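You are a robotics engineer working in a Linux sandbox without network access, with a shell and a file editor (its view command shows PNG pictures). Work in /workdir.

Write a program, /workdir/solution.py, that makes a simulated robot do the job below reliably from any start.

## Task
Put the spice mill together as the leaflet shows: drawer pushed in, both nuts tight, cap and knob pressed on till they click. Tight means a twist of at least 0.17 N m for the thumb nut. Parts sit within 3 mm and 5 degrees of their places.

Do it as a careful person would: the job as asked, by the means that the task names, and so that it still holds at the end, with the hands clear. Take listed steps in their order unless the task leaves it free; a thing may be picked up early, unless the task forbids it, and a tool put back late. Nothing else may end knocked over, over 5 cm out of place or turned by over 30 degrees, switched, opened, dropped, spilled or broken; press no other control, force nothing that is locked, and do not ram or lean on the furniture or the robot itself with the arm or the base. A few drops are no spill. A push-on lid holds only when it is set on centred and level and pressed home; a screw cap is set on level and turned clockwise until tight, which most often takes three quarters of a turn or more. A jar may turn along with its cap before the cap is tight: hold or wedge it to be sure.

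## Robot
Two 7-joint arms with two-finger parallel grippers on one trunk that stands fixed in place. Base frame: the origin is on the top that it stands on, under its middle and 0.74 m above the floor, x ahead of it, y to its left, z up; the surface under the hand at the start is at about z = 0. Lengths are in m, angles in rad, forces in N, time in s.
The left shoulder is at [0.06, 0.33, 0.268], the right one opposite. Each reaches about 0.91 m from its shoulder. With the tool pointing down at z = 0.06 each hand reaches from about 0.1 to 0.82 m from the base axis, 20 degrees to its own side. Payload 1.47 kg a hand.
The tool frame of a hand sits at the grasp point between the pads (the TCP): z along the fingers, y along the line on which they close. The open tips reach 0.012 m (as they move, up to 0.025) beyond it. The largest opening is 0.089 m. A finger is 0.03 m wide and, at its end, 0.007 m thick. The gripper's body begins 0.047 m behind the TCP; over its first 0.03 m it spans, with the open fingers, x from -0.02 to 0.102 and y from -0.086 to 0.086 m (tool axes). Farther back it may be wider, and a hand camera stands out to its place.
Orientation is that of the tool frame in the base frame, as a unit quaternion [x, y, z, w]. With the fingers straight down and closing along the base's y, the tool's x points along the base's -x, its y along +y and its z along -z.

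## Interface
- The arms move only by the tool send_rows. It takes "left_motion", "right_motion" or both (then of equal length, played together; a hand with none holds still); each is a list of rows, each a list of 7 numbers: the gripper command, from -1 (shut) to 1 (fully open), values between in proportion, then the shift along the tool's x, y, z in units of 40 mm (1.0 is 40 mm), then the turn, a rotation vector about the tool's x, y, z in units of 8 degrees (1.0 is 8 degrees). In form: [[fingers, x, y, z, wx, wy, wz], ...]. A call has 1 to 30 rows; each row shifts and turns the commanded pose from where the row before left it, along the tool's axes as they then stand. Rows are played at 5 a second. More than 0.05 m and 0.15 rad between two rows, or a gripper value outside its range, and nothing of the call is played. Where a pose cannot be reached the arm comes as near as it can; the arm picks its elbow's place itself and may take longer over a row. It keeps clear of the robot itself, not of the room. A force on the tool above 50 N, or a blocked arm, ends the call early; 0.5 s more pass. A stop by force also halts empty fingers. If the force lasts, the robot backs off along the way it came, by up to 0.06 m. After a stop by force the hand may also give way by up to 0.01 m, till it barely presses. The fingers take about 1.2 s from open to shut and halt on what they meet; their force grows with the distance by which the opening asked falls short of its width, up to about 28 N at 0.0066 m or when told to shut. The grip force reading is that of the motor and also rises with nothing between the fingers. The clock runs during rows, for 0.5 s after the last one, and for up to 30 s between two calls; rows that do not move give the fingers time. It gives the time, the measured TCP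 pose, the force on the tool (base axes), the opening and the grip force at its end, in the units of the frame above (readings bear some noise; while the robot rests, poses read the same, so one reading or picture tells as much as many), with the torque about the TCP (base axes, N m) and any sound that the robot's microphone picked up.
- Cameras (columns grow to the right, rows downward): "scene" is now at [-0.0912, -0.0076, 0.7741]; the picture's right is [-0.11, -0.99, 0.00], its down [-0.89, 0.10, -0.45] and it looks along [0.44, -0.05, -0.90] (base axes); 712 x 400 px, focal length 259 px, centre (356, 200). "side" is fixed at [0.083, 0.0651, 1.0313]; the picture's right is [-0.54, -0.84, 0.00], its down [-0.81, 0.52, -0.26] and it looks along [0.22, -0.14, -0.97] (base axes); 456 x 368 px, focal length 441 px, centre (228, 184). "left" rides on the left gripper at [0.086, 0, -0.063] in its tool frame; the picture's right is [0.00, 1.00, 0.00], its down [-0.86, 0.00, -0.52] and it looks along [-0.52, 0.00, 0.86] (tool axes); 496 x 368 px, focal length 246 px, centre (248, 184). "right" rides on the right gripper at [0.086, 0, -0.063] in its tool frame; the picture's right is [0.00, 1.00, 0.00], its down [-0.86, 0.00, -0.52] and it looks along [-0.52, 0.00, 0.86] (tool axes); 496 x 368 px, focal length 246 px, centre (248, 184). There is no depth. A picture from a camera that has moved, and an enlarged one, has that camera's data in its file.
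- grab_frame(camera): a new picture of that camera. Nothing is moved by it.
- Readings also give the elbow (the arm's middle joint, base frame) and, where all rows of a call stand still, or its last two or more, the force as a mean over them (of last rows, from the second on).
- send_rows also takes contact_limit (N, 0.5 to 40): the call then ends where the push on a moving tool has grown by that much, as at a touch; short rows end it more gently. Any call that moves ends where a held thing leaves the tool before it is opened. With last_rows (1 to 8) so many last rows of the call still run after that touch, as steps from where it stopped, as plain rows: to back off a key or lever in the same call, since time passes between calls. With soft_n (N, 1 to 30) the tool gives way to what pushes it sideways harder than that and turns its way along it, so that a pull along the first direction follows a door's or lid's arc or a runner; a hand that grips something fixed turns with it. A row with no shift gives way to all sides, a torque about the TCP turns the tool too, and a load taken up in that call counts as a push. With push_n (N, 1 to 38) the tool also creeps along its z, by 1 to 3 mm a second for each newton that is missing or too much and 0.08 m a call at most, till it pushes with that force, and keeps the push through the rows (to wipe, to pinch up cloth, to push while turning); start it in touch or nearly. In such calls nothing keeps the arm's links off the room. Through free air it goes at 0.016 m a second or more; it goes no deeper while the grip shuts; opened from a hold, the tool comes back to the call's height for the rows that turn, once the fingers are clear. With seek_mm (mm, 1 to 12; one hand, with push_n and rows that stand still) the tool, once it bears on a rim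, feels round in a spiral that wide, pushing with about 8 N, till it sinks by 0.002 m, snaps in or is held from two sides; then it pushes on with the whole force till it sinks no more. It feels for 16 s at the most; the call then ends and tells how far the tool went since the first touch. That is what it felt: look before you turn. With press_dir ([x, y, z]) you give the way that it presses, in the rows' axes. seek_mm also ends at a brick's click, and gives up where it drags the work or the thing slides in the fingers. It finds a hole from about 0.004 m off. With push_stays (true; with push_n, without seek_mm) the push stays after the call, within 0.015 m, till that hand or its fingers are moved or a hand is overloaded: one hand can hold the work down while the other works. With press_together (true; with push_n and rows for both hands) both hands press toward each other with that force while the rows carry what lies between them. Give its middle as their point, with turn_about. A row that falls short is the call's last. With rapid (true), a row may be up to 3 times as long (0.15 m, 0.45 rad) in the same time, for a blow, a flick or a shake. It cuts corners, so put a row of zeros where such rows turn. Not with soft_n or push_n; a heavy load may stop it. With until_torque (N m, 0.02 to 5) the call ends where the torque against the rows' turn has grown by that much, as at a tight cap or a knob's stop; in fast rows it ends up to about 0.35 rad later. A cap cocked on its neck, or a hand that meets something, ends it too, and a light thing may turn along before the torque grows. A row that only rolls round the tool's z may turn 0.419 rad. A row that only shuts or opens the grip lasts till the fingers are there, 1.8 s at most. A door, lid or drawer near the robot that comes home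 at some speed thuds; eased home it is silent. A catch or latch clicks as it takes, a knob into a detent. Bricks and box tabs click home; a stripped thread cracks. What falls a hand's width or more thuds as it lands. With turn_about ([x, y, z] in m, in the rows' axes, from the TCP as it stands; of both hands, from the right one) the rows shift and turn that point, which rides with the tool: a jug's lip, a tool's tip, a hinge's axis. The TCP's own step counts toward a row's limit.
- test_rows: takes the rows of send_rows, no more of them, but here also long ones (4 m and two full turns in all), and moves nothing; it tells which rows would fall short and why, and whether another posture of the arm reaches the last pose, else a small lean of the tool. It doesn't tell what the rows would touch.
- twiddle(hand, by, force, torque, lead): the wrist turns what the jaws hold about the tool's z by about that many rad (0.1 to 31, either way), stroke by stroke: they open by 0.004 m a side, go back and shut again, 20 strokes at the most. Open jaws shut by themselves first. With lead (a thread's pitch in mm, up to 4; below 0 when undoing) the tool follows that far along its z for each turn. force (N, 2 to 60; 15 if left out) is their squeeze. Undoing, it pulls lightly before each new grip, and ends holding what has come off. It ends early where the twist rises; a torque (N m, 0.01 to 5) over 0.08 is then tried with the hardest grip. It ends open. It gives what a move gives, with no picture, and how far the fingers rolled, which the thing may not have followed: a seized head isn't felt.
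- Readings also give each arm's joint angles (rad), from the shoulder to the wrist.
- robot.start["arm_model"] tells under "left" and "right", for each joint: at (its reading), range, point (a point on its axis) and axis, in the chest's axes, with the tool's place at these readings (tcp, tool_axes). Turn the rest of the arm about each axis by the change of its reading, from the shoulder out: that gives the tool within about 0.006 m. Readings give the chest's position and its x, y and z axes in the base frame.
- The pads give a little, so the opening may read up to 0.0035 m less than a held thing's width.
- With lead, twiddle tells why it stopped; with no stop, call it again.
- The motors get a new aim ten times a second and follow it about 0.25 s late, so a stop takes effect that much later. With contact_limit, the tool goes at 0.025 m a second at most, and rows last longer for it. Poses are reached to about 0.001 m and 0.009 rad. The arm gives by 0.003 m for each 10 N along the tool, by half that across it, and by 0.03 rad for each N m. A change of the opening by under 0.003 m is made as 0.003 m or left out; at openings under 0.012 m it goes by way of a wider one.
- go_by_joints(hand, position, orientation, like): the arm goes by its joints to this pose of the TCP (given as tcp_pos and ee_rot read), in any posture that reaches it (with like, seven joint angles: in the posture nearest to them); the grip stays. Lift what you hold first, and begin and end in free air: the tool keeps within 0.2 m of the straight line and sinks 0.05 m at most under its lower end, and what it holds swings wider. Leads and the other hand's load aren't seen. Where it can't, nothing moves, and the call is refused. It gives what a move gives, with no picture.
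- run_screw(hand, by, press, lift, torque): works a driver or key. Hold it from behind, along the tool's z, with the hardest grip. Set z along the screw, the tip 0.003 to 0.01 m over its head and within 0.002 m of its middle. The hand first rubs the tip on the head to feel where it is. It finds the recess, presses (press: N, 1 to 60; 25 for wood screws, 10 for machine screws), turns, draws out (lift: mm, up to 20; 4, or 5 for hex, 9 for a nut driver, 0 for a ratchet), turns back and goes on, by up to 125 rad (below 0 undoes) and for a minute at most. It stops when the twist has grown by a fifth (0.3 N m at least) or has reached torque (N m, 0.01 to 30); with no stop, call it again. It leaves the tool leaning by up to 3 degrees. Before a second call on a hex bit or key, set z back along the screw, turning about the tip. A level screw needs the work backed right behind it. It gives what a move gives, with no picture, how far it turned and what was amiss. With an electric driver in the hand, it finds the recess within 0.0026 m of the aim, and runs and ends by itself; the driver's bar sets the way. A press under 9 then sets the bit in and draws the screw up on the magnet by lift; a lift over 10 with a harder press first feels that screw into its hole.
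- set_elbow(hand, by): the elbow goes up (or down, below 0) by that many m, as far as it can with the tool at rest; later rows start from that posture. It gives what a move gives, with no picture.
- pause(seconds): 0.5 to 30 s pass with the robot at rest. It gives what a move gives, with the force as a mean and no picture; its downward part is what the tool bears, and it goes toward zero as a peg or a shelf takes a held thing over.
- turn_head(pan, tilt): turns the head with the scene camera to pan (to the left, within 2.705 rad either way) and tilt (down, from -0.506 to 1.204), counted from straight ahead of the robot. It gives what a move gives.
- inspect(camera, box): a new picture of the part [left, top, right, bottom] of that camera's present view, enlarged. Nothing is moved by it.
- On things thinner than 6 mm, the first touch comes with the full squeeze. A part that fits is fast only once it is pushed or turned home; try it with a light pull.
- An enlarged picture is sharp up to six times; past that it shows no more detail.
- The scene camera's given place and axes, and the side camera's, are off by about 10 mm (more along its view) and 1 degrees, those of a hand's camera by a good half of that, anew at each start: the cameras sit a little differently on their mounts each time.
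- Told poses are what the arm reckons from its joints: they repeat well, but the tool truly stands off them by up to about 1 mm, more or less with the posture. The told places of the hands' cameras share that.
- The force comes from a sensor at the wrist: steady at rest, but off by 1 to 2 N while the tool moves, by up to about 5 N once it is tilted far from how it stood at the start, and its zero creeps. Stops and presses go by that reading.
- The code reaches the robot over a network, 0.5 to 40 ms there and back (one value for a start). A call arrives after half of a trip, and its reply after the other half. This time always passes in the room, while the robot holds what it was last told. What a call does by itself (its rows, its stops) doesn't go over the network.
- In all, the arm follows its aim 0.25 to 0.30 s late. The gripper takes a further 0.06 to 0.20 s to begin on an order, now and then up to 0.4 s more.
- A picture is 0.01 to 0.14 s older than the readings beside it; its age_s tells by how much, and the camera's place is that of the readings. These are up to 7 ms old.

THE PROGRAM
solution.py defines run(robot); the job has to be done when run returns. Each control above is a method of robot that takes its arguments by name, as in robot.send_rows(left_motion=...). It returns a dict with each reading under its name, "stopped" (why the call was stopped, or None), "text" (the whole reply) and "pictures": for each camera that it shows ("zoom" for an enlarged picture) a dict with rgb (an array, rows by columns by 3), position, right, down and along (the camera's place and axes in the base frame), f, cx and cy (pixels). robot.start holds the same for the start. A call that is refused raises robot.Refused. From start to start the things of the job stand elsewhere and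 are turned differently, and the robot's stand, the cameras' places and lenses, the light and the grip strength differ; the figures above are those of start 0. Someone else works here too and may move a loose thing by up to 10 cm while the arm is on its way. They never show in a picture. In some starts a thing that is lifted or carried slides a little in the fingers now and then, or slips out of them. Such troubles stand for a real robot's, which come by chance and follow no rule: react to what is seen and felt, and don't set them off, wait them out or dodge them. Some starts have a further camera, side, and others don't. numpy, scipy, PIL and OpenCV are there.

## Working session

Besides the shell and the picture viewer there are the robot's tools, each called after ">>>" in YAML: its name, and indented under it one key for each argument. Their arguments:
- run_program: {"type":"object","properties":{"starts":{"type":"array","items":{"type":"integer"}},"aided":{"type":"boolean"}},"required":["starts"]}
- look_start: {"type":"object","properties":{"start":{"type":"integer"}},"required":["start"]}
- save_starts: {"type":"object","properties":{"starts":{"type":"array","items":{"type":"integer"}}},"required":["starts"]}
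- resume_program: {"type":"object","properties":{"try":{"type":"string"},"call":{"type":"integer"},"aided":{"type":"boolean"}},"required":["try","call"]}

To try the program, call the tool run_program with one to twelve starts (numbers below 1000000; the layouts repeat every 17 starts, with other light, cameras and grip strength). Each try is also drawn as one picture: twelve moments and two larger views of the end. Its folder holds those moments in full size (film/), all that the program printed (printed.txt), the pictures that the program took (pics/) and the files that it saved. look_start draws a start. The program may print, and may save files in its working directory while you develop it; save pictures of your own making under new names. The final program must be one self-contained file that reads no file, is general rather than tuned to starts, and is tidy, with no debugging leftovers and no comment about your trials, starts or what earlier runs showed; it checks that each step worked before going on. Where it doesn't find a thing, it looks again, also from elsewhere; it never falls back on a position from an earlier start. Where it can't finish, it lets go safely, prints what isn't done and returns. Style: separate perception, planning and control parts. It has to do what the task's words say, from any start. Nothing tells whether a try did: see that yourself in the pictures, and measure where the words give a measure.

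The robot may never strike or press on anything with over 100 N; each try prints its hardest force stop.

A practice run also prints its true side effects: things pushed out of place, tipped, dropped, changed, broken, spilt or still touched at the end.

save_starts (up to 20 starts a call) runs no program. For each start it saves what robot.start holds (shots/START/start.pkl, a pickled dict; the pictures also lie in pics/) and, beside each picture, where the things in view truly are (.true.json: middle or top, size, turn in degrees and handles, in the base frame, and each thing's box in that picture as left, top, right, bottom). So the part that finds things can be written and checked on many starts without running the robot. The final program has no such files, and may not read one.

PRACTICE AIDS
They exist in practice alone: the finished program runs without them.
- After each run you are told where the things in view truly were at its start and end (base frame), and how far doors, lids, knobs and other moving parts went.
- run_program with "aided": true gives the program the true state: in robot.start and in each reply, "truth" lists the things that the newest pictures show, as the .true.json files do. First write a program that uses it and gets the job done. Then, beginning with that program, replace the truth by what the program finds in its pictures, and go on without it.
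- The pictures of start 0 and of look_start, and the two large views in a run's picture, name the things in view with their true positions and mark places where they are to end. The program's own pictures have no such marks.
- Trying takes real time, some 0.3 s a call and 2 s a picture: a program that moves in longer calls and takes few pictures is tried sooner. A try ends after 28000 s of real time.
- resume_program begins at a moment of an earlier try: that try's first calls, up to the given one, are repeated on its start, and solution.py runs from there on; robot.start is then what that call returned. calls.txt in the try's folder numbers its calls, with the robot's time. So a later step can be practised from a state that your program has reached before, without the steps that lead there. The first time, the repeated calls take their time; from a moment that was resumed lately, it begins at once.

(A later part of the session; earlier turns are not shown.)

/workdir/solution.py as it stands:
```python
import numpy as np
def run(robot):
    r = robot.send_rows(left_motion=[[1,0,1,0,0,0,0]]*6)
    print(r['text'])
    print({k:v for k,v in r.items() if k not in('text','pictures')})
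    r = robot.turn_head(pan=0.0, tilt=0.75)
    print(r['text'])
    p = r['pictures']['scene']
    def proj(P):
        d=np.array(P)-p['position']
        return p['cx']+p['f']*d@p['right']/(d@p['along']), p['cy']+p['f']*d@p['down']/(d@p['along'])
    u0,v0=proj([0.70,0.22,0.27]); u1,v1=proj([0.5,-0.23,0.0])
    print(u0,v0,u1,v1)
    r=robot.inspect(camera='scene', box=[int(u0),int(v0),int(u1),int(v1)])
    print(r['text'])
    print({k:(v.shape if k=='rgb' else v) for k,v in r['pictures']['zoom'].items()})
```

```bash
cd /workdir; python3 -c "
import json,glob,os
for s in range(17):
    th={}
    for f in sorted(glob.glob(f'shots/{s}/pics/*.true.json')):
        for i,t in enumerate(json.load(open(f))['things']):
            th[(t['name'],tuple(t['centre']))]=t
    print('--',s,os.path.exists(f'shots/{s}/pics/000_side.png'))
    for k,t in th.items(): print('  ',t['name'],t['centre'],t['size'],t['yaw'],t['tilt'],t['foot_top_z'])
"
```

```text
-- 0 True
   spice mill case [0.38, -0.03, 0.058] [0.18, 0.12, 0.091] -90.0 0 [0.012, 0.103]
   mill drawer [0.207, -0.291, 0.033] [0.094, 0.126, 0.042] 63.0 0 [0.012, 0.054]
   cone spindle [0.426, 0.122, 0.067] [0.034, 0.034, 0.109] 7.0 0 [0.012, 0.121]
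   burr ring [0.381, 0.277, 0.025] [0.056, 0.056, 0.025] 158.0 0 [0.012, 0.037]
   mill hopper [0.225, 0.194, 0.038] [0.173, 0.074, 0.052] -156.0 0 [0.012, 0.064]
   setting wheel [0.468, -0.154, 0.016] [0.034, 0.034, 0.008] 110.0 0 [0.012, 0.02]
   mill crank [0.411, -0.314, 0.025] [0.102, 0.022, 0.026] 159.0 0 [0.012, 0.038]
   thumb nut [0.287, -0.059, 0.023] [0.024, 0.024, 0.022] -139.0 0 [0.012, 0.034]
   thumb nut [0.256, -0.156, 0.023] [0.024, 0.024, 0.022] -143.0 0 [0.012, 0.034]
   spindle cap [0.165, 0.042, 0.01] [0.02, 0.02, 0.016] 95.0 90 [-0.002, 0.021]
   crank knob [0.204, -0.101, 0.032] [0.03, 0.03, 0.04] -69.0 0 [0.012, 0.052]
   spice mill leaflet [0.609, -0.01, 0.133] [0.42, 0.193, 0.265] -88.0 0 [0.0, 0.265]
   spice mill board [0.33, -0.03, 0.011] [0.66, 0.28, 0.022] -90.0 0 [0.0, 0.022]
-- 1 True
   spice mill case [0.38, 0.02, 0.058] [0.18, 0.12, 0.091] -90.0 0 [0.012, 0.103]
   mill drawer [0.2, -0.274, 0.033] [0.094, 0.126, 0.042] -174.0 0 [0.012, 0.054]
   cone spindle [0.543, 0.226, 0.011] [0.034, 0.034, 0.109] 95.0 98 [-0.02, 0.041]
   burr ring [0.419, 0.324, 0.025] [0.056, 0.056, 0.025] 87.0 0 [0.012, 0.037]
   mill hopper [0.272, 0.297, 0.038] [0.173, 0.074, 0.052] 96.0 0 [0.012, 0.064]
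   setting wheel [0.426, 0.162, 0.016] [0.034, 0.034, 0.008] -143.0 0 [0.012, 0.02]
   mill crank [0.35, -0.31, 0.025] [0.102, 0.022, 0.026] 88.0 14 [0.0, 0.05]
   thumb nut [0.282, -0.047, 0.023] [0.024, 0.024, 0.022] 100.0 0 [0.012, 0.034]
   thumb nut [0.222, -0.05, 0.023] [0.024, 0.024, 0.022] 146.0 0 [0.012, 0.034]
   spindle cap [0.446, -0.261, 0.02] [0.02, 0.02, 0.016] 95.0 0 [0.012, 0.028]
   crank knob [0.194, 0.172, 0.032] [0.03, 0.03, 0.04] 61.0 0 [0.012, 0.052]
   spice mill leaflet [0.607, 0.007, 0.133] [0.42, 0.193, 0.265] -90.0 0 [0.0, 0.265]
   spice mill board [0.33, 0.02, 0.011] [0.66, 0.28, 0.022] -90.0 0 [0.0, 0.022]
-- 2 True
   spice mill case [0.333, -0.042, 0.058] [0.18, 0.12, 0.091] -91.0 0 [0.012, 0.103]
   mill drawer [0.192, -0.396, 0.029] [0.094, 0.126, 0.042] -19.0 9 [-0.003, 0.062]
   cone spindle [0.384, 0.093, 0.067] [0.034, 0.034, 0.109] -148.0 0 [0.012, 0.121]
   burr ring [0.336, 0.251, 0.025] [0.056, 0.056, 0.025] -26.0 0 [0.012, 0.037]
   mill hopper [0.169, 0.194, 0.038] [0.173, 0.074, 0.052] -178.0 0 [0.012, 0.064]
   setting wheel [0.4, -0.216, 0.016] [0.034, 0.034, 0.008] 148.0 0 [0.012, 0.02]
   mill crank [0.311, -0.292, 0.025] [0.102, 0.022, 0.026] 75.0 0 [0.012, 0.038]
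   thumb nut [0.212, -0.088, 0.023] [0.024, 0.024, 0.022] 93.0 0 [0.012, 0.034]
   thumb nut [0.134, 0.019, 0.012] [0.024, 0.024, 0.022] 176.0 7 [0.0, 0.024]
   spindle cap [0.289, 0.13, 0.02] [0.02, 0.02, 0.016] -155.0 0 [0.012, 0.028]
   crank knob [0.019, -0.094, 0.013] [0.03, 0.03, 0.04] -92.0 79 [-0.011, 0.038]
   spice mill leaflet [0.549, -0.074, 0.133] [0.42, 0.193, 0.265] -91.0 0 [0.0, 0.265]
   spice mill board [0.283, -0.041, 0.011] [0.66, 0.28, 0.022] -91.0 0 [0.0, 0.022]
-- 3 True
   spice mill case [0.38, 0.02, 0.058] [0.18, 0.12, 0.091] -90.0 0 [0.012, 0.103]
   mill drawer [0.223, -0.314, 0.033] [0.094, 0.126, 0.042] -117.0 11 [-0.002, 0.067]
   cone spindle [0.461, 0.231, 0.067] [0.034, 0.034, 0.109] -165.0 0 [0.012, 0.121]
   burr ring [0.386, 0.372, 0.024] [0.056, 0.056, 0.025] 17.0 63 [-0.016, 0.063]
   mill hopper [0.193, 0.147, 0.038] [0.173, 0.074, 0.052] -180.0 0 [0.012, 0.064]
   setting wheel [0.46, 0.158, 0.016] [0.034, 0.034, 0.008] 151.0 0 [0.012, 0.02]
   mill crank [0.429, -0.258, 0.025] [0.102, 0.022, 0.026] -77.0 0 [0.012, 0.038]
   thumb nut [0.359, -0.17, 0.023] [0.024, 0.024, 0.022] 3.0 0 [0.012, 0.034]
   thumb nut [0.283, 0.046, 0.023] [0.024, 0.024, 0.022] 28.0 0 [0.012, 0.034]
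   spindle cap [0.249, -0.019, 0.02] [0.02, 0.02, 0.016] -6.0 0 [0.012, 0.028]
   crank knob [0.082, 0.244, 0.013] [0.03, 0.03, 0.04] 93.0 80 [-0.01, 0.037]
   spice mill board [0.33, 0.02, 0.011] [0.66, 0.28, 0.022] -90.0 0 [0.0, 0.022]
   spice mill leaflet [0.61, 0.021, 0.133] [0.42, 0.193, 0.265] -91.0 0 [0.0, 0.265]
-- 4 True
   spice mill case [0.377, 0.014, 0.058] [0.18, 0.12, 0.091] -89.0 0 [0.012, 0.103]
   mill drawer [0.264, -0.337, 0.03] [0.094, 0.126, 0.042] 26.0 9 [-0.003, 0.064]
   cone spindle [0.457, 0.104, 0.019] [0.034, 0.034, 0.109] 57.0 102 [-0.011, 0.05]
   burr ring [0.366, 0.256, 0.025] [0.056, 0.056, 0.025] -160.0 0 [0.012, 0.037]
   mill hopper [0.259, 0.232, 0.038] [0.173, 0.074, 0.052] -89.0 0 [0.012, 0.064]
   setting wheel [0.419, -0.136, 0.016] [0.034, 0.034, 0.008] -89.0 0 [0.012, 0.02]
   mill crank [0.43, -0.235, 0.025] [0.102, 0.022, 0.026] -148.0 0 [0.012, 0.038]
   thumb nut [0.257, -0.06, 0.023] [0.024, 0.024, 0.022] 158.0 0 [0.012, 0.034]
   thumb nut [0.205, 0.024, 0.023] [0.024, 0.024, 0.022] 66.0 0 [0.012, 0.034]
   spindle cap [0.179, -0.148, 0.01] [0.02, 0.02, 0.016] 99.0 90 [-0.002, 0.021]
   crank knob [0.215, -0.214, 0.032] [0.03, 0.03, 0.04] 123.0 0 [0.012, 0.052]
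   spice mill board [0.327, 0.013, 0.011] [0.66, 0.28, 0.022] -89.0 0 [0.0, 0.022]
   spice mill leaflet [0.614, 0.075, 0.133] [0.42, 0.193, 0.265] -90.0 0 [0.0, 0.265]
-- 5 True
   spice mill case [0.409, 0.046, 0.058] [0.18, 0.12, 0.091] -107.0 0 [0.012, 0.103]
   mill drawer [0.242, -0.299, 0.032] [0.094, 0.126, 0.042] -129.0 9 [-0.001, 0.064]
   cone spindle [0.437, 0.283, 0.039] [0.034, 0.034, 0.109] -78.0 77 [0.007, 0.071]
   burr ring [0.451, 0.32, 0.025] [0.056, 0.056, 0.025] -53.0 0 [0.012, 0.037]
   mill hopper [0.224, 0.112, 0.038] [0.173, 0.074, 0.052] -171.0 0 [0.012, 0.064]
   setting wheel [0.432, -0.129, 0.016] [0.034, 0.034, 0.008] 95.0 0 [0.012, 0.02]
   mill crank [0.367, -0.275, 0.025] [0.102, 0.022, 0.026] -84.0 0 [0.012, 0.038]
   thumb nut [0.348, 0.18, 0.023] [0.024, 0.024, 0.022] -86.0 0 [0.012, 0.034]
   thumb nut [0.21, 0.014, 0.023] [0.024, 0.024, 0.022] 109.0 0 [0.012, 0.034]
   spindle cap [0.459, -0.225, 0.02] [0.02, 0.02, 0.016] -137.0 0 [0.012, 0.028]
   crank knob [0.271, 0.024, 0.032] [0.03, 0.03, 0.04] -50.0 0 [0.012, 0.052]
   spice mill board [0.33, 0.04, 0.011] [0.66, 0.28, 0.022] -91.0 0 [0.0, 0.022]
   spice mill leaflet [0.61, 0.002, 0.133] [0.42, 0.193, 0.265] -90.0 0 [0.0, 0.265]
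-- 6 True
   spice mill case [0.384, 0.045, 0.058] [0.18, 0.12, 0.091] -91.0 0 [0.012, 0.103]
   mill drawer [0.208, -0.255, 0.033] [0.094, 0.126, 0.042] -107.0 0 [0.012, 0.054]
   cone spindle [0.437, 0.229, 0.067] [0.034, 0.034, 0.109] 99.0 0 [0.012, 0.121]
   burr ring [0.42, 0.327, 0.025] [0.056, 0.056, 0.025] 72.0 0 [0.012, 0.037]
   mill hopper [0.272, 0.266, 0.038] [0.173, 0.074, 0.052] -91.0 0 [0.012, 0.064]
   setting wheel [0.409, -0.084, 0.016] [0.034, 0.034, 0.008] 87.0 0 [0.012, 0.02]
   mill crank [0.386, -0.26, 0.025] [0.102, 0.022, 0.026] 157.0 0 [0.012, 0.038]
   thumb nut [0.357, -0.106, 0.023] [0.024, 0.024, 0.022] -139.0 0 [0.012, 0.034]
   thumb nut [0.205, 0.198, 0.023] [0.024, 0.024, 0.022] 150.0 0 [0.012, 0.034]
   spindle cap [0.216, -0.143, 0.02] [0.02, 0.02, 0.016] -78.0 0 [0.012, 0.028]
   crank knob [0.274, 0.068, 0.032] [0.03, 0.03, 0.04] -148.0 0 [0.012, 0.052]
   spice mill leaflet [0.6, 0.031, 0.133] [0.42, 0.193, 0.265] -92.0 0 [0.0, 0.265]
   spice mill board [0.334, 0.045, 0.011] [0.66, 0.28, 0.022] -91.0 0 [0.0, 0.022]
-- 7 True
   spice mill case [0.373, 0.048, 0.058] [0.18, 0.12, 0.091] 14.0 0 [0.012, 0.103]
   mill drawer [0.221, -0.287, 0.033] [0.094, 0.126, 0.042] 41.0 0 [0.012, 0.054]
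   cone spindle [0.465, 0.216, 0.067] [0.034, 0.034, 0.109] 142.0 0 [0.012, 0.121]
   burr ring [0.36, 0.285, 0.025] [0.056, 0.056, 0.025] 149.0 0 [0.012, 0.037]
   mill hopper [0.265, 0.24, 0.038] [0.173, 0.074, 0.052] -90.0 0 [0.012, 0.064]
   setting wheel [0.469, -0.133, 0.016] [0.034, 0.034, 0.008] -142.0 0 [0.012, 0.02]
   mill crank [0.387, -0.219, 0.025] [0.102, 0.022, 0.026] 142.0 0 [0.012, 0.038]
   thumb nut [0.338, -0.119, 0.023] [0.024, 0.024, 0.022] -94.0 0 [0.012, 0.034]
   thumb nut [0.136, -0.037, 0.011] [0.024, 0.024, 0.022] 40.0 180 [0.0, 0.022]
   spindle cap [0.332, -0.072, 0.02] [0.02, 0.02, 0.016] 127.0 0 [0.012, 0.028]
   crank knob [0.078, 0.173, 0.013] [0.03, 0.03, 0.04] -73.0 79 [-0.011, 0.038]
   spice mill board [0.33, 0.02, 0.011] [0.66, 0.28, 0.022] -90.0 0 [0.0, 0.022]
   spice mill leaflet [0.616, 0.036, 0.133] [0.42, 0.193, 0.265] -89.0 0 [0.0, 0.265]
-- 8 True
   spice mill case [0.38, 0.012, 0.058] [0.18, 0.12, 0.091] -91.0 0 [0.012, 0.103]
   mill drawer [0.252, -0.288, 0.033] [0.094, 0.126, 0.042] -25.0 0 [0.012, 0.054]
   cone spindle [0.461, 0.212, 0.067] [0.034, 0.034, 0.109] -94.0 0 [0.012, 0.121]
   burr ring [0.388, 0.322, 0.025] [0.056, 0.056, 0.025] 70.0 0 [0.012, 0.037]
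   mill hopper [0.294, 0.35, 0.037] [0.173, 0.074, 0.052] 92.0 8 [0.0, 0.075]
   setting wheel [0.426, -0.192, 0.016] [0.034, 0.034, 0.008] 150.0 0 [0.012, 0.02]
   mill crank [0.43, -0.299, 0.025] [0.102, 0.022, 0.026] -49.0 0 [0.012, 0.038]
   thumb nut [0.264, -0.038, 0.023] [0.024, 0.024, 0.022] 122.0 0 [0.012, 0.034]
   thumb nut [0.292, 0.01, 0.023] [0.024, 0.024, 0.022] 71.0 0 [0.012, 0.034]
   spindle cap [0.198, 0.141, 0.02] [0.02, 0.02, 0.016] -80.0 0 [0.012, 0.028]
   crank knob [0.59, 0.3, 0.014] [0.03, 0.03, 0.04] -90.0 79 [-0.006, 0.034]
   spice mill leaflet [0.597, 0.023, 0.133] [0.42, 0.193, 0.265] -89.0 0 [0.0, 0.265]
   spice mill board [0.33, 0.013, 0.011] [0.66, 0.28, 0.022] -91.0 0 [0.0, 0.022]
-- 9 True
   spice mill case [0.381, 0.012, 0.058] [0.18, 0.12, 0.091] 102.0 0 [0.012, 0.103]
   mill drawer [0.235, -0.274, 0.033] [0.094, 0.126, 0.042] 134.0 0 [0.012, 0.054]
   cone spindle [0.451, 0.253, 0.02] [0.034, 0.034, 0.109] -32.0 101 [-0.013, 0.053]
   burr ring [0.427, 0.327, 0.025] [0.056, 0.056, 0.025] 173.0 0 [0.012, 0.037]
   mill hopper [0.246, 0.264, 0.038] [0.173, 0.074, 0.052] -99.0 0 [0.012, 0.064]
   setting wheel [0.436, -0.193, 0.016] [0.034, 0.034, 0.008] 166.0 0 [0.012, 0.02]
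   mill crank [0.369, -0.217, 0.025] [0.102, 0.022, 0.026] -89.0 0 [0.012, 0.038]
   thumb nut [0.261, -0.072, 0.023] [0.024, 0.024, 0.022] 147.0 0 [0.012, 0.034]
   thumb nut [0.191, 0.136, 0.023] [0.024, 0.024, 0.022] 178.0 0 [0.012, 0.034]
   spindle cap [0.333, -0.137, 0.02] [0.02, 0.02, 0.016] 151.0 0 [0.012, 0.028]
   crank knob [0.247, 0.036, 0.032] [0.03, 0.03, 0.04] 23.0 0 [0.012, 0.052]
   spice mill board [0.328, 0.022, 0.011] [0.66, 0.28, 0.022] -89.0 0 [0.0, 0.022]
   spice mill leaflet [0.59, 0.051, 0.133] [0.42, 0.193, 0.265] -90.0 0 [0.0, 0.265]
-- 10 True
   spice mill case [0.365, 0.063, 0.058] [0.18, 0.12, 0.091] 88.0 0 [0.012, 0.103]
   mill drawer [0.186, -0.2, 0.033] [0.094, 0.126, 0.042] 26.0 0 [0.012, 0.054]
   cone spindle [0.465, 0.3, 0.067] [0.034, 0.034, 0.109] -33.0 0 [0.012, 0.121]
   burr ring [0.378, 0.425, 0.025] [0.056, 0.056, 0.025] -129.0 0 [0.012, 0.037]
   mill hopper [0.271, 0.325, 0.038] [0.173, 0.074, 0.052] -94.0 0 [0.012, 0.064]
   setting wheel [0.473, 0.17, 0.012] [0.034, 0.034, 0.008] -91.0 32 [-0.001, 0.025]
   mill crank [0.34, -0.14, 0.025] [0.102, 0.022, 0.026] -94.0 0 [0.012, 0.038]
   thumb nut [0.296, -0.059, 0.023] [0.024, 0.024, 0.022] -65.0 0 [0.012, 0.034]
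   thumb nut [0.162, -0.044, 0.012] [0.024, 0.024, 0.022] -128.0 7 [-0.001, 0.025]
   spindle cap [0.243, -0.049, 0.02] [0.02, 0.02, 0.016] 54.0 0 [0.012, 0.028]
   crank knob [0.223, 0.059, 0.032] [0.03, 0.03, 0.04] -31.0 0 [0.012, 0.052]
   spice mill leaflet [0.608, 0.082, 0.133] [0.42, 0.193, 0.265] -92.0 0 [0.0, 0.265]
   spice mill board [0.321, 0.101, 0.011] [0.66, 0.28, 0.022] -94.0 0 [0.0, 0.022]
-- 11 True
   spice mill case [0.395, 0.071, 0.058] [0.18, 0.12, 0.091] -89.0 0 [0.012, 0.103]
   mill drawer [0.251, -0.287, 0.03] [0.094, 0.126, 0.042] -122.0 8 [-0.001, 0.061]
   cone spindle [0.42, 0.195, 0.067] [0.034, 0.034, 0.109] 79.0 0 [0.012, 0.121]
   burr ring [0.443, 0.301, 0.025] [0.056, 0.056, 0.025] -96.0 0 [0.012, 0.037]
   mill hopper [0.368, 0.415, 0.035] [0.173, 0.074, 0.052] -176.0 17 [-0.002, 0.071]
   setting wheel [0.401, -0.07, 0.016] [0.034, 0.034, 0.008] -88.0 0 [0.012, 0.02]
   mill crank [0.435, -0.245, 0.025] [0.102, 0.022, 0.026] -81.0 0 [0.012, 0.038]
   thumb nut [0.159, 0.08, 0.011] [0.024, 0.024, 0.022] -94.0 180 [0.0, 0.022]
   thumb nut [0.248, -0.083, 0.023] [0.024, 0.024, 0.022] -89.0 0 [0.012, 0.034]
   spindle cap [0.303, 0.127, 0.02] [0.02, 0.02, 0.016] 88.0 0 [0.012, 0.028]
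   crank knob [0.253, 0.063, 0.032] [0.03, 0.03, 0.04] -34.0 0 [0.012, 0.052]
   spice mill board [0.345, 0.07, 0.011] [0.66, 0.28, 0.022] -89.0 0 [0.0, 0.022]
   spice mill leaflet [0.605, 0.07, 0.133] [0.42, 0.193, 0.265] -90.0 0 [0.0, 0.265]
-- 12 True
   spice mill case [0.373, 0.044, 0.058] [0.18, 0.12, 0.091] -89.0 0 [0.012, 0.103]
   mill drawer [0.216, -0.301, 0.031] [0.094, 0.126, 0.042] 124.0 9 [-0.001, 0.064]
   cone spindle [0.453, 0.226, 0.067] [0.034, 0.034, 0.109] 125.0 0 [0.012, 0.121]
   burr ring [0.456, 0.322, 0.025] [0.056, 0.056, 0.025] 90.0 0 [0.012, 0.037]
   mill hopper [0.184, 0.245, 0.038] [0.173, 0.074, 0.052] 88.0 0 [0.012, 0.064]
   setting wheel [0.383, -0.164, 0.016] [0.034, 0.034, 0.008] -73.0 0 [0.012, 0.02]
   mill crank [0.422, -0.254, 0.025] [0.102, 0.022, 0.026] 172.0 0 [0.012, 0.038]
   thumb nut [0.287, 0.022, 0.023] [0.024, 0.024, 0.022] 10.0 0 [0.012, 0.034]
   thumb nut [0.35, -0.11, 0.023] [0.024, 0.024, 0.022] -105.0 0 [0.012, 0.034]
   spindle cap [0.202, -0.007, 0.02] [0.02, 0.02, 0.016] 75.0 0 [0.012, 0.028]
   crank knob [0.333, 0.171, 0.032] [0.03, 0.03, 0.04] -25.0 0 [0.012, 0.052]
   spice mill leaflet [0.606, 0.03, 0.133] [0.42, 0.193, 0.265] -88.0 0 [0.0, 0.265]
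   spice mill board [0.323, 0.044, 0.011] [0.66, 0.28, 0.022] -89.0 0 [0.0, 0.022]
-- 13 True
   spice mill case [0.374, 0.038, 0.058] [0.18, 0.12, 0.091] -88.0 0 [0.012, 0.103]
   mill drawer [0.266, -0.241, 0.033] [0.094, 0.126, 0.042] -137.0 0 [0.012, 0.054]
   cone spindle [0.516, -0.087, 0.044] [0.034, 0.034, 0.109] -100.0 49 [-0.007, 0.095]
   burr ring [0.419, 0.263, 0.025] [0.056, 0.056, 0.025] 66.0 0 [0.012, 0.037]
   mill hopper [0.222, 0.252, 0.038] [0.173, 0.074, 0.052] -114.0 0 [0.012, 0.064]
   setting wheel [0.373, -0.16, 0.016] [0.034, 0.034, 0.008] -3.0 0 [0.012, 0.02]
   mill crank [0.417, -0.259, 0.025] [0.102, 0.022, 0.026] -89.0 0 [0.012, 0.038]
   thumb nut [0.261, -0.067, 0.023] [0.024, 0.024, 0.022] -44.0 0 [0.012, 0.034]
   thumb nut [0.224, 0.065, 0.023] [0.024, 0.024, 0.022] 139.0 0 [0.012, 0.034]
   spindle cap [0.358, -0.091, 0.02] [0.02, 0.02, 0.016] -152.0 0 [0.012, 0.028]
   crank knob [0.34, 0.18, 0.032] [0.03, 0.03, 0.04] -157.0 0 [0.012, 0.052]
   spice mill board [0.324, 0.036, 0.011] [0.66, 0.28, 0.022] -88.0 0 [0.0, 0.022]
   spice mill leaflet [0.611, 0.017, 0.133] [0.42, 0.193, 0.265] -89.0 0 [0.0, 0.265]
-- 14 True
   spice mill case [0.38, 0.02, 0.058] [0.18, 0.12, 0.091] -90.0 0 [0.012, 0.103]
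   mill drawer [0.269, -0.288, 0.033] [0.094, 0.126, 0.042] 29.0 0 [0.012, 0.054]
   cone spindle [0.443, 0.145, 0.067] [0.034, 0.034, 0.109] -156.0 0 [0.012, 0.121]
   burr ring [0.413, 0.249, 0.025] [0.056, 0.056, 0.025] 114.0 0 [0.012, 0.037]
   mill hopper [0.287, 0.26, 0.038] [0.173, 0.074, 0.052] -73.0 0 [0.012, 0.064]
   setting wheel [0.437, -0.157, 0.016] [0.034, 0.034, 0.008] -163.0 0 [0.012, 0.02]
   mill crank [0.387, -0.267, 0.025] [0.102, 0.022, 0.026] -77.0 0 [0.012, 0.038]
   thumb nut [0.295, -0.112, 0.023] [0.024, 0.024, 0.022] -155.0 0 [0.012, 0.034]
   thumb nut [0.2, -0.129, 0.023] [0.024, 0.024, 0.022] -164.0 0 [0.012, 0.034]
   spindle cap [0.291, 0.003, 0.02] [0.02, 0.02, 0.016] -85.0 0 [0.012, 0.028]
   crank knob [0.196, 0.089, 0.032] [0.03, 0.03, 0.04] -47.0 0 [0.012, 0.052]
   spice mill board [0.33, 0.02, 0.011] [0.66, 0.28, 0.022] -90.0 0 [0.0, 0.022]
   spice mill leaflet [0.6, 0.042, 0.133] [0.42, 0.193, 0.265] -93.0 0 [0.0, 0.265]
-- 15 True
   spice mill case [0.313, -0.076, 0.058] [0.18, 0.12, 0.091] -11.0 0 [0.012, 0.103]
   mill drawer [0.21, -0.34, 0.033] [0.094, 0.126, 0.042] -90.0 0 [0.012, 0.054]
   cone spindle [0.347, 0.132, 0.067] [0.034, 0.034, 0.109] -48.0 0 [0.012, 0.121]
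   burr ring [0.364, 0.261, 0.02] [0.056, 0.056, 0.025] 67.0 29 [-0.008, 0.049]
   mill hopper [0.199, 0.091, 0.038] [0.173, 0.074, 0.052] -25.0 0 [0.012, 0.064]
   setting wheel [0.408, -0.197, 0.016] [0.034, 0.034, 0.008] -117.0 0 [0.012, 0.02]
   mill crank [0.344, -0.364, 0.025] [0.102, 0.022, 0.026] 47.0 0 [0.012, 0.038]
   thumb nut [0.223, -0.209, 0.023] [0.024, 0.024, 0.022] -11.0 0 [0.012, 0.034]
   thumb nut [0.175, -0.127, 0.023] [0.024, 0.024, 0.022] 147.0 0 [0.012, 0.034]
   spindle cap [0.228, -0.429, 0.01] [0.02, 0.02, 0.016] -179.0 90 [-0.003, 0.023]
   crank knob [0.153, -0.237, 0.032] [0.03, 0.03, 0.04] 89.0 0 [0.012, 0.052]
   spice mill leaflet [0.554, -0.117, 0.133] [0.42, 0.193, 0.265] -89.0 0 [0.0, 0.265]
   spice mill board [0.28, -0.08, 0.011] [0.66, 0.28, 0.022] -90.0 0 [0.0, 0.022]
-- 16 True
   spice mill case [0.38, 0.009, 0.058] [0.18, 0.12, 0.091] -88.0 0 [0.012, 0.103]
   mill drawer [0.239, -0.316, 0.033] [0.094, 0.126, 0.042] -109.0 0 [0.012, 0.054]
   cone spindle [0.461, 0.191, 0.067] [0.034, 0.034, 0.109] -83.0 0 [0.012, 0.121]
   burr ring [0.448, 0.312, 0.025] [0.056, 0.056, 0.025] -23.0 0 [0.012, 0.037]
   mill hopper [0.202, 0.21, 0.038] [0.173, 0.074, 0.052] 163.0 0 [0.012, 0.064]
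   setting wheel [0.393, -0.177, 0.016] [0.034, 0.034, 0.008] 142.0 0 [0.012, 0.02]
   mill crank [0.434, -0.265, 0.025] [0.102, 0.022, 0.026] 79.0 0 [0.012, 0.038]
   thumb nut [0.29, -0.057, 0.023] [0.024, 0.024, 0.022] -36.0 0 [0.012, 0.034]
   thumb nut [0.268, 0.038, 0.023] [0.024, 0.024, 0.022] 96.0 0 [0.012, 0.034]
   spindle cap [0.192, -0.044, 0.02] [0.02, 0.02, 0.016] -26.0 0 [0.012, 0.028]
   crank knob [0.338, 0.219, 0.032] [0.03, 0.03, 0.04] 57.0 0 [0.012, 0.052]
   spice mill board [0.33, 0.008, 0.011] [0.66, 0.28, 0.022] -88.0 0 [0.0, 0.022]
   spice mill leaflet [0.605, 0.02, 0.133] [0.42, 0.193, 0.265] -90.0 0 [0.0, 0.265]
```

>>> run_program:
  starts: [0]

```text
start 0: the program ran to its end; ended at 3 s after 4 calls; force stops 0; side effects: none; picture: runs/003_start0/film.png
truly, at the start (base frame, m): spice mill case middle [0.38, -0.03, 0.058], turned -90.0 degrees; mill drawer middle [0.207, -0.291, 0.033], turned 63.0 degrees; cone spindle middle [0.426, 0.122, 0.067], turned 7.0 degrees; burr ring middle [0.381, 0.277, 0.025], turned 158.0 degrees; mill hopper middle [0.225, 0.194, 0.038], turned -156.0 degrees; setting wheel middle [0.468, -0.154, 0.016], turned 110.0 degrees; mill crank middle [0.411, -0.314, 0.025], turned 159.0 degrees; thumb nut middle [0.287, -0.059, 0.023], turned -139.0 degrees; thumb nut middle [0.256, -0.156, 0.023], turned -143.0 degrees; spindle cap middle [0.165, 0.042, 0.01], turned 95.0 degrees; crank knob middle [0.204, -0.101, 0.032], turned -69.0 degrees; spice mill leaflet middle [0.609, -0.01, 0.133], turned -88.0 degrees; spice mill board middle [0.33, -0.03, 0.011], turned -90.0 degrees
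truly, at the end (base frame, m): spice mill case middle [0.38, -0.03, 0.058], turned -90.0 degrees; mill drawer middle [0.207, -0.291, 0.033], turned 63.0 degrees; cone spindle middle [0.426, 0.122, 0.067], turned 7.0 degrees; burr ring middle [0.381, 0.277, 0.025], turned 158.0 degrees; mill hopper middle [0.225, 0.194, 0.038], turned -156.0 degrees; setting wheel middle [0.468, -0.154, 0.016], turned 110.0 degrees; mill crank middle [0.411, -0.314, 0.025], turned 159.0 degrees; thumb nut middle [0.287, -0.059, 0.023], turned -139.0 degrees; thumb nut middle [0.256, -0.156, 0.023], turned -143.0 degrees; spindle cap middle [0.165, 0.042, 0.01], turned 95.0 degrees; crank knob middle [0.204, -0.101, 0.032], turned -69.0 degrees; spice mill leaflet middle [0.609, -0.01, 0.133], turned -88.0 degrees; spice mill board middle [0.33, -0.03, 0.011], turned -90.0 degrees
taken
294.4196635910946 162.97272042474015 418.12514926667535 254.49842760508812
4.35 times; it has an f, cx and cy of its own
{'position': array([-0.0661,  0.    ,  0.8037]), 'right': array([ 7.e-04, -1.e+00,  0.e+00]), 'down': array([-6.817e-01, -5.000e-04, -7.316e-01]), 'along': array([ 7.316e-01,  5.000e-04, -6.817e-01]), 'f': 1127.7, 'cx': 356.0, 'cy': 165.2, 'age_s': 0.036, 'rgb': (400, 712, 3)}
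```

```bash
cd /workdir; ls -R runs/003_start0; cat runs/003_start0/calls.txt
```

```text
runs/003_start0:
calls.txt
film
film.png
pics
printed.txt
solution.py

runs/003_start0/film:
00_0s.png
01_0s.png
02_0s.png
03_3s.png
04_3s.png
05_3s.png
06_3s.png
07_3s.png
08_3s.png
09_3s.png
10_3s.png
11_3s.png

runs/003_start0/pics:
000_left.json
000_left.png
000_right.json
000_right.png
000_scene.json
000_scene.png
000_side.json
000_side.png
003_scene.json
003_scene.png
004_zoom.json
004_zoom.png
1 1.8 s send_rows
2 3.1 s turn_head
3 3.1 s grab_frame
4 3.2 s inspect
```

View /workdir/runs/003_start0/film.png

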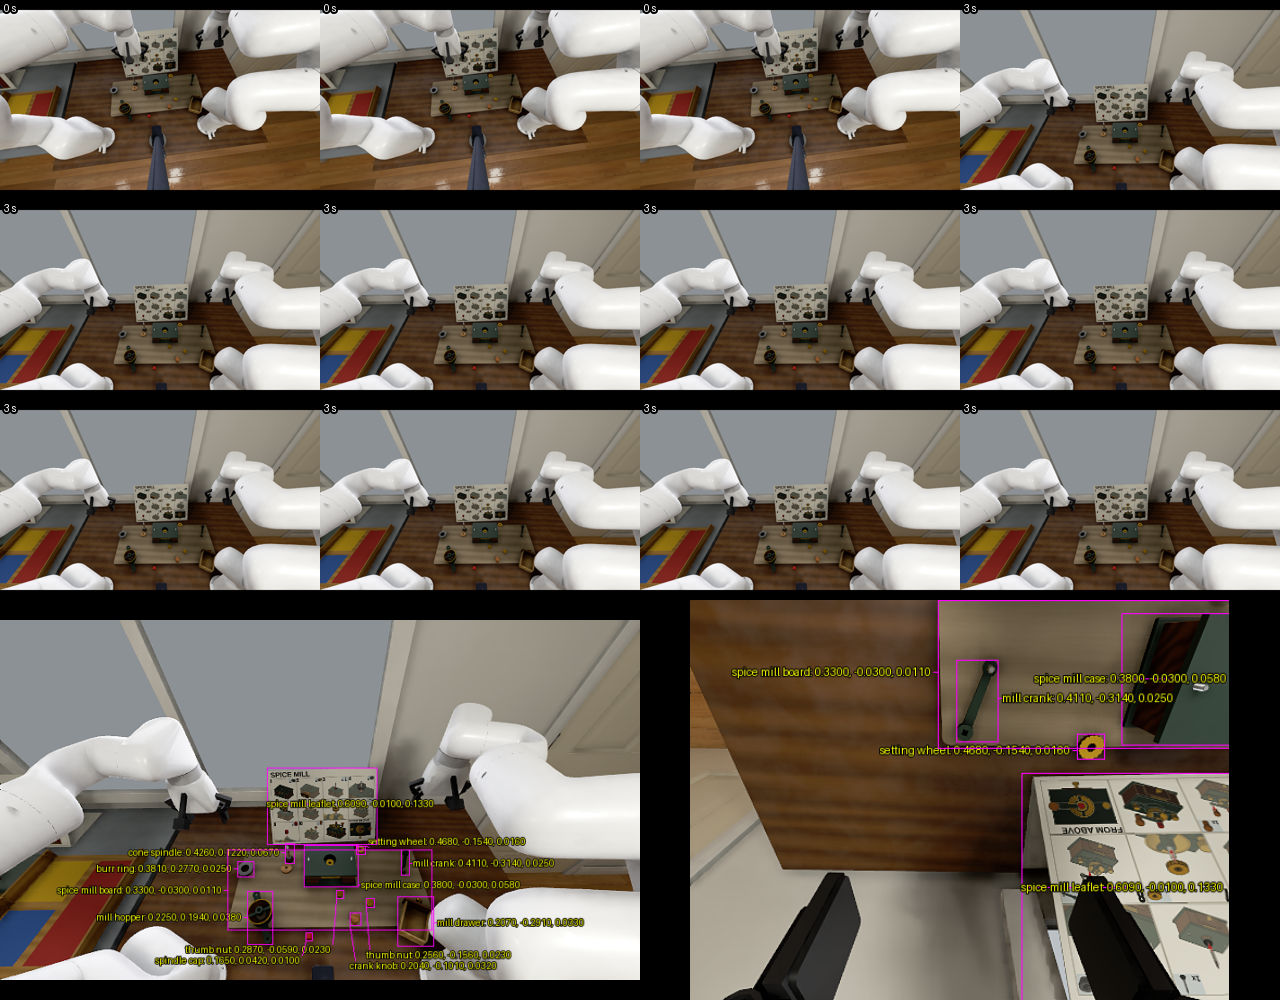

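```bash
cd /workdir; python3 -c "
from PIL import Image
im=Image.open('runs/003_start0/pics/004_zoom.png'); im.resize((im.width*2,im.height*2),Image.LANCZOS).save('pics/leaf.png')"
```

```text
(no output)
```

View /workdir/pics/leaf.png

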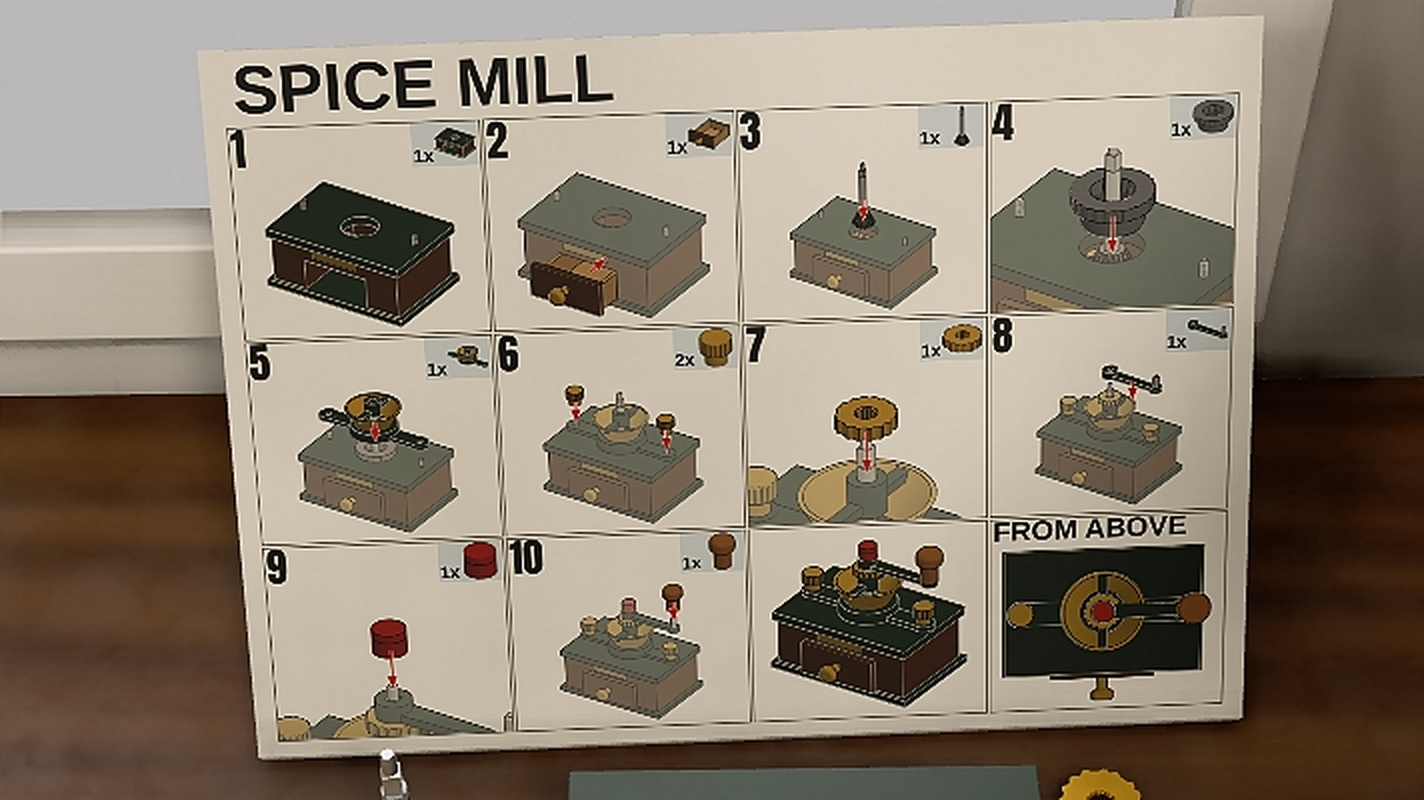

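```bash
mkdir -p /workdir/dev; cd /workdir/dev; cat > base0.py <<'EOF'
import numpy as np, json
from scipy.spatial.transform import Rotation as Rot
CAM_P=np.array([0.086,0,-0.063])
def down(yaw=0.0, pitch=0.0):
    R=np.diag([-1.0,1.0,-1.0])
    return Rot.from_euler('z',yaw).as_matrix()@R@Rot.from_euler('y',pitch).as_matrix()
class Arm:
    def __init__(s,robot,side):
        s.robot=robot; s.side=side; s.g=1.0; s.read(robot.start)
    def read(s,r):
        s.r=r; s.p=np.array(r[s.side+'_tcp_pos']); s.R=Rot.from_quat(r[s.side+'_ee_rot']).as_matrix()
        s.F=np.array(r[s.side+'_force']); s.M=np.array(r[s.side+'_moment']); s.op=r[s.side+'_opening']; s.q=r[s.side+'_joint angles']
        return r
    def rows(s,p,R,step=0.045,astep=0.14):
        rv=Rot.from_matrix(s.R.T@R).as_rotvec(); d=np.array(p)-s.p
        n=max(1,int(np.ceil(max(np.linalg.norm(d)/step,np.linalg.norm(rv)/astep))))
        out=[];Rk=s.R
        for k in range(n):
            out.append([s.g,*(Rk.T@d/n/0.04),*(rv/n/np.radians(8))]); Rk=Rk@Rot.from_rotvec(rv/n).as_matrix()
        return [[float(x) for x in r] for r in out]
    def send(s,rows,**k):
        return s.read(s.robot.send_rows(**{s.side+'_motion':rows},**k))
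    def move(s,p,R=None,step=0.045,astep=0.14,**k):
        R=s.R if R is None else R
        rows=s.rows(p,R,step,astep)
        for i in range(0,len(rows),30):
            r=s.send(rows[i:i+30],**k)
            if r['stopped']: print('stopped',r['stopped']); break
        print(s.side,'move',np.round(p,4),'err',np.round((s.p-p)*1000,1),np.round(np.degrees(Rot.from_matrix(R.T@s.R).as_rotvec()),2),'F',s.F,'q',s.q,'t',r['time'])
        return r
    def grip(s,w,n=1):
        s.g=float(np.clip(2*w/0.0887-1,-1,1)); r=s.send([[s.g,0,0,0,0,0,0]]*n); print('grip',w,s.op,r[s.side+'_grip_force']); return r
    def aim(s,target,dist,yaw,pitch):
        R=down(yaw,pitch); al=R@np.array([-0.5165,0,0.8563])
        return np.array(target)-al*dist-R@CAM_P,R
    def zoom(s,P,half,cam=None):
        cam=cam or s.side
        c=getattr(s,'last',None)
        if c is None or cam!=s.side or True:
            C=s.p+s.R@CAM_P; right=s.R@np.array([0,1,0]); dn=s.R@np.array([-0.8563,0,-0.5165]); al=s.R@np.array([-0.5165,0,0.8563])
            c0=s.robot.start['pictures'][s.side] if 'pictures' in s.robot.start and s.side in s.robot.start['pictures'] else dict(f=246,cx=248,cy=184)
            d=np.array(P)-C; f=c0['f']
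            u=c0['cx']+f*d@right/(d@al); v=c0['cy']+f*d@dn/(d@al); h=f*half/(d@al)
        box=[int(max(0,u-h*1.35)),int(max(0,v-h)),int(min(2*c0['cx'],u+h*1.35)),int(min(2*c0['cy'],v+h))]
        r=s.robot.inspect(camera=cam,box=box); print('zoom',box,r['text'].replace('\n',' | ')[:100]); return r['pictures']['zoom']
EOF
cat > exp1.py <<'EOF'
def run(robot):
    L=Arm(robot,'left'); Rr=Arm(robot,'right')
    L.move([0.38,0.32,0.31])
    robot.turn_head(pan=0.0, tilt=0.75)
    for row in range(3):
        for col in range(2):
            u0=305+col*46; v0=173+row*24
            robot.inspect(camera='scene', box=[u0,v0,u0+60,v0+30])
    for P,half in [([0.426,0.122,0.067],0.065),([0.381,0.277,0.025],0.04),([0.225,0.194,0.038],0.08)]:
        for pitch in (-0.54,0.0,0.45):
            p,R=L.aim(P,0.26 if pitch<0.3 else 0.3,0.0,pitch)
            if p[2]<0.15: p[2]=0.15
            L.move(p,R); L.zoom(P,half)
    L.move([0.38,0.32,0.31],down())
    for P,half in [([0.38,-0.03,0.07],0.09),([0.468,-0.154,0.016],0.03),([0.411,-0.314,0.025],0.055),([0.207,-0.291,0.033],0.07),([0.256,-0.156,0.023],0.025),([0.204,-0.101,0.032],0.03),([0.165,0.042,0.01],0.025)]:
        for pitch in (-0.54,0.0):
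            p,R=Rr.aim(P,0.24,0.0,pitch)
            if p[2]<0.15: p[2]=0.15
            Rr.move(p,R); Rr.zoom(P,half)
EOF
cat base0.py exp1.py > ../solution.py
```

```text
(no output)
```

>>> run_program:
  starts: [0]

```text
start 0: the program crashed; ended at 27 s after 41 calls; force stops 0; side effects: none; picture: runs/004_start0/film.png
truly, at the start (base frame, m): spice mill case middle [0.38, -0.03, 0.058], turned -90.0 degrees; mill drawer middle [0.207, -0.291, 0.033], turned 63.0 degrees; cone spindle middle [0.426, 0.122, 0.067], turned 7.0 degrees; burr ring middle [0.381, 0.277, 0.025], turned 158.0 degrees; mill hopper middle [0.225, 0.194, 0.038], turned -156.0 degrees; setting wheel middle [0.468, -0.154, 0.016], turned 110.0 degrees; mill crank middle [0.411, -0.314, 0.025], turned 159.0 degrees; thumb nut middle [0.287, -0.059, 0.023], turned -139.0 degrees; thumb nut middle [0.256, -0.156, 0.023], turned -143.0 degrees; spindle cap middle [0.165, 0.042, 0.01], turned 95.0 degrees; crank knob middle [0.204, -0.101, 0.032], turned -69.0 degrees; spice mill leaflet middle [0.609, -0.01, 0.133], turned -88.0 degrees; spice mill board middle [0.33, -0.03, 0.011], turned -90.0 degrees
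truly, at the end (base frame, m): spice mill case middle [0.38, -0.03, 0.058], turned -90.0 degrees; mill drawer middle [0.207, -0.291, 0.033], turned 63.0 degrees; cone spindle middle [0.426, 0.122, 0.067], turned 7.0 degrees; burr ring middle [0.381, 0.277, 0.025], turned 158.0 degrees; mill hopper middle [0.225, 0.194, 0.038], turned -156.0 degrees; setting wheel middle [0.468, -0.154, 0.016], turned 110.0 degrees; mill crank middle [0.411, -0.314, 0.025], turned 159.0 degrees; thumb nut middle [0.287, -0.059, 0.023], turned -139.0 degrees; thumb nut middle [0.256, -0.156, 0.023], turned -143.0 degrees; spindle cap middle [0.165, 0.042, 0.01], turned 95.0 degrees; crank knob middle [0.204, -0.101, 0.032], turned -69.0 degrees; spice mill board middle [0.33, -0.03, 0.011], turned -90.0 degrees; spice mill leaflet middle [0.609, -0.01, 0.133], turned -88.0 degrees
es; it has an f, cx and cy of its own
left move [0.38 0.32 0.31] err [-1.2  0.8  1.5] [-0.34  0.11 -0.23] F [-0.2 -0.1  0. ] q [1.583, -1.22, -0.82, 2.213, -0.808, 1.888, -2.218] t 19.8
right move [ 0.2742 -0.03    0.1727] err [ 34.  -63.5  29. ] [ 0.19  6.57 -0.17] F [ 0.3 -0.1  0.2] q [-0.581, -1.868, 1.047, 2.646, 1.278, 1.651, 3.061] t 22.0
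zoom [187, 60, 444, 251] 1.93 times; it has an f, cx and cy of its own
right move [ 0.342  -0.03    0.2125] err [-33.9 -63.4 -10.6] [  0.12 -24.24  -0.12] F [ 0.4 -0.1  0.1] q [-0.581, -1.864, 1.047, 2.644, 1.278, 1.653, 3.06] t 22.9
zoom [186, 60, 443, 251] 1.93 times; it has an f, cx and cy of its own
right move [ 0.3622 -0.154   0.15  ] err [-12.1  12.5  11.7] [-0.11  1.51  0.03] F [0.3 0.  0. ] q [-0.515, -1.765, 1.262, 2.806, 1.433, 1.349, 2.96] t 24.1
zoom [199, 131, 272, 186] 6.69 times; it has an f, cx and cy of its own
right move [ 0.43   -0.154   0.1585] err [-77.   12.5   3.3] [  0.   -28.96   0.  ] F [ 0.2 -0.1  0. ] q [-0.536, -1.752, 1.257, 2.796, 1.433, 1.351, 2.95] t 24.9
zoom [199, 131, 273, 185] 6.70 times; it has an f, cx and cy of its own
right move [ 0.3052 -0.314   0.15  ] err [ 45.6 167.4  11.8] [-0.11  1.98  0.03] F [ 0.2  0.  -0.1] q [-0.525, -1.754, 1.253, 2.813, 1.428, 1.351, 2.943] t 25.8
zoom [0, 69, 142, 192] 2.99 times; it has an f, cx and cy of its own
right move [ 0.373  -0.314   0.1675] err [-20.5 156.7  -5.7] [ -0.12 -26.93   0.  ] F [ 0.4 -0.1  0.1] q [-0.559, -1.691, 1.223, 2.812, 1.393, 1.339, 2.899] t 26.6
zoom [0, 73, 155, 196] 2.99 times; it has an f, cx and cy of its own
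right move [ 0.1012 -0.291   0.15  ] err [250.2 132.7  11.9] [-0.11  4.01  0.03] F [ 0.2 -0.2  0.1] q [-0.553, -1.693, 1.223, 2.817, 1.391, 1.34, 2.899] t 27.4
Traceback (most recent call last):
  File "solution.py", line 64, in run
    Rr.move(p,R); Rr.zoom(P,half)
                  ~~~~~~~^^^^^^^^
  File "solution.py", line 45, in zoom
    r=s.robot.inspect(camera=cam,box=box); print('zoom',box,r['text'].replace('\n',' | ')[:100]); return r['pictures']['zoom']
Refused: -233 is not a number from 0 to 368
```

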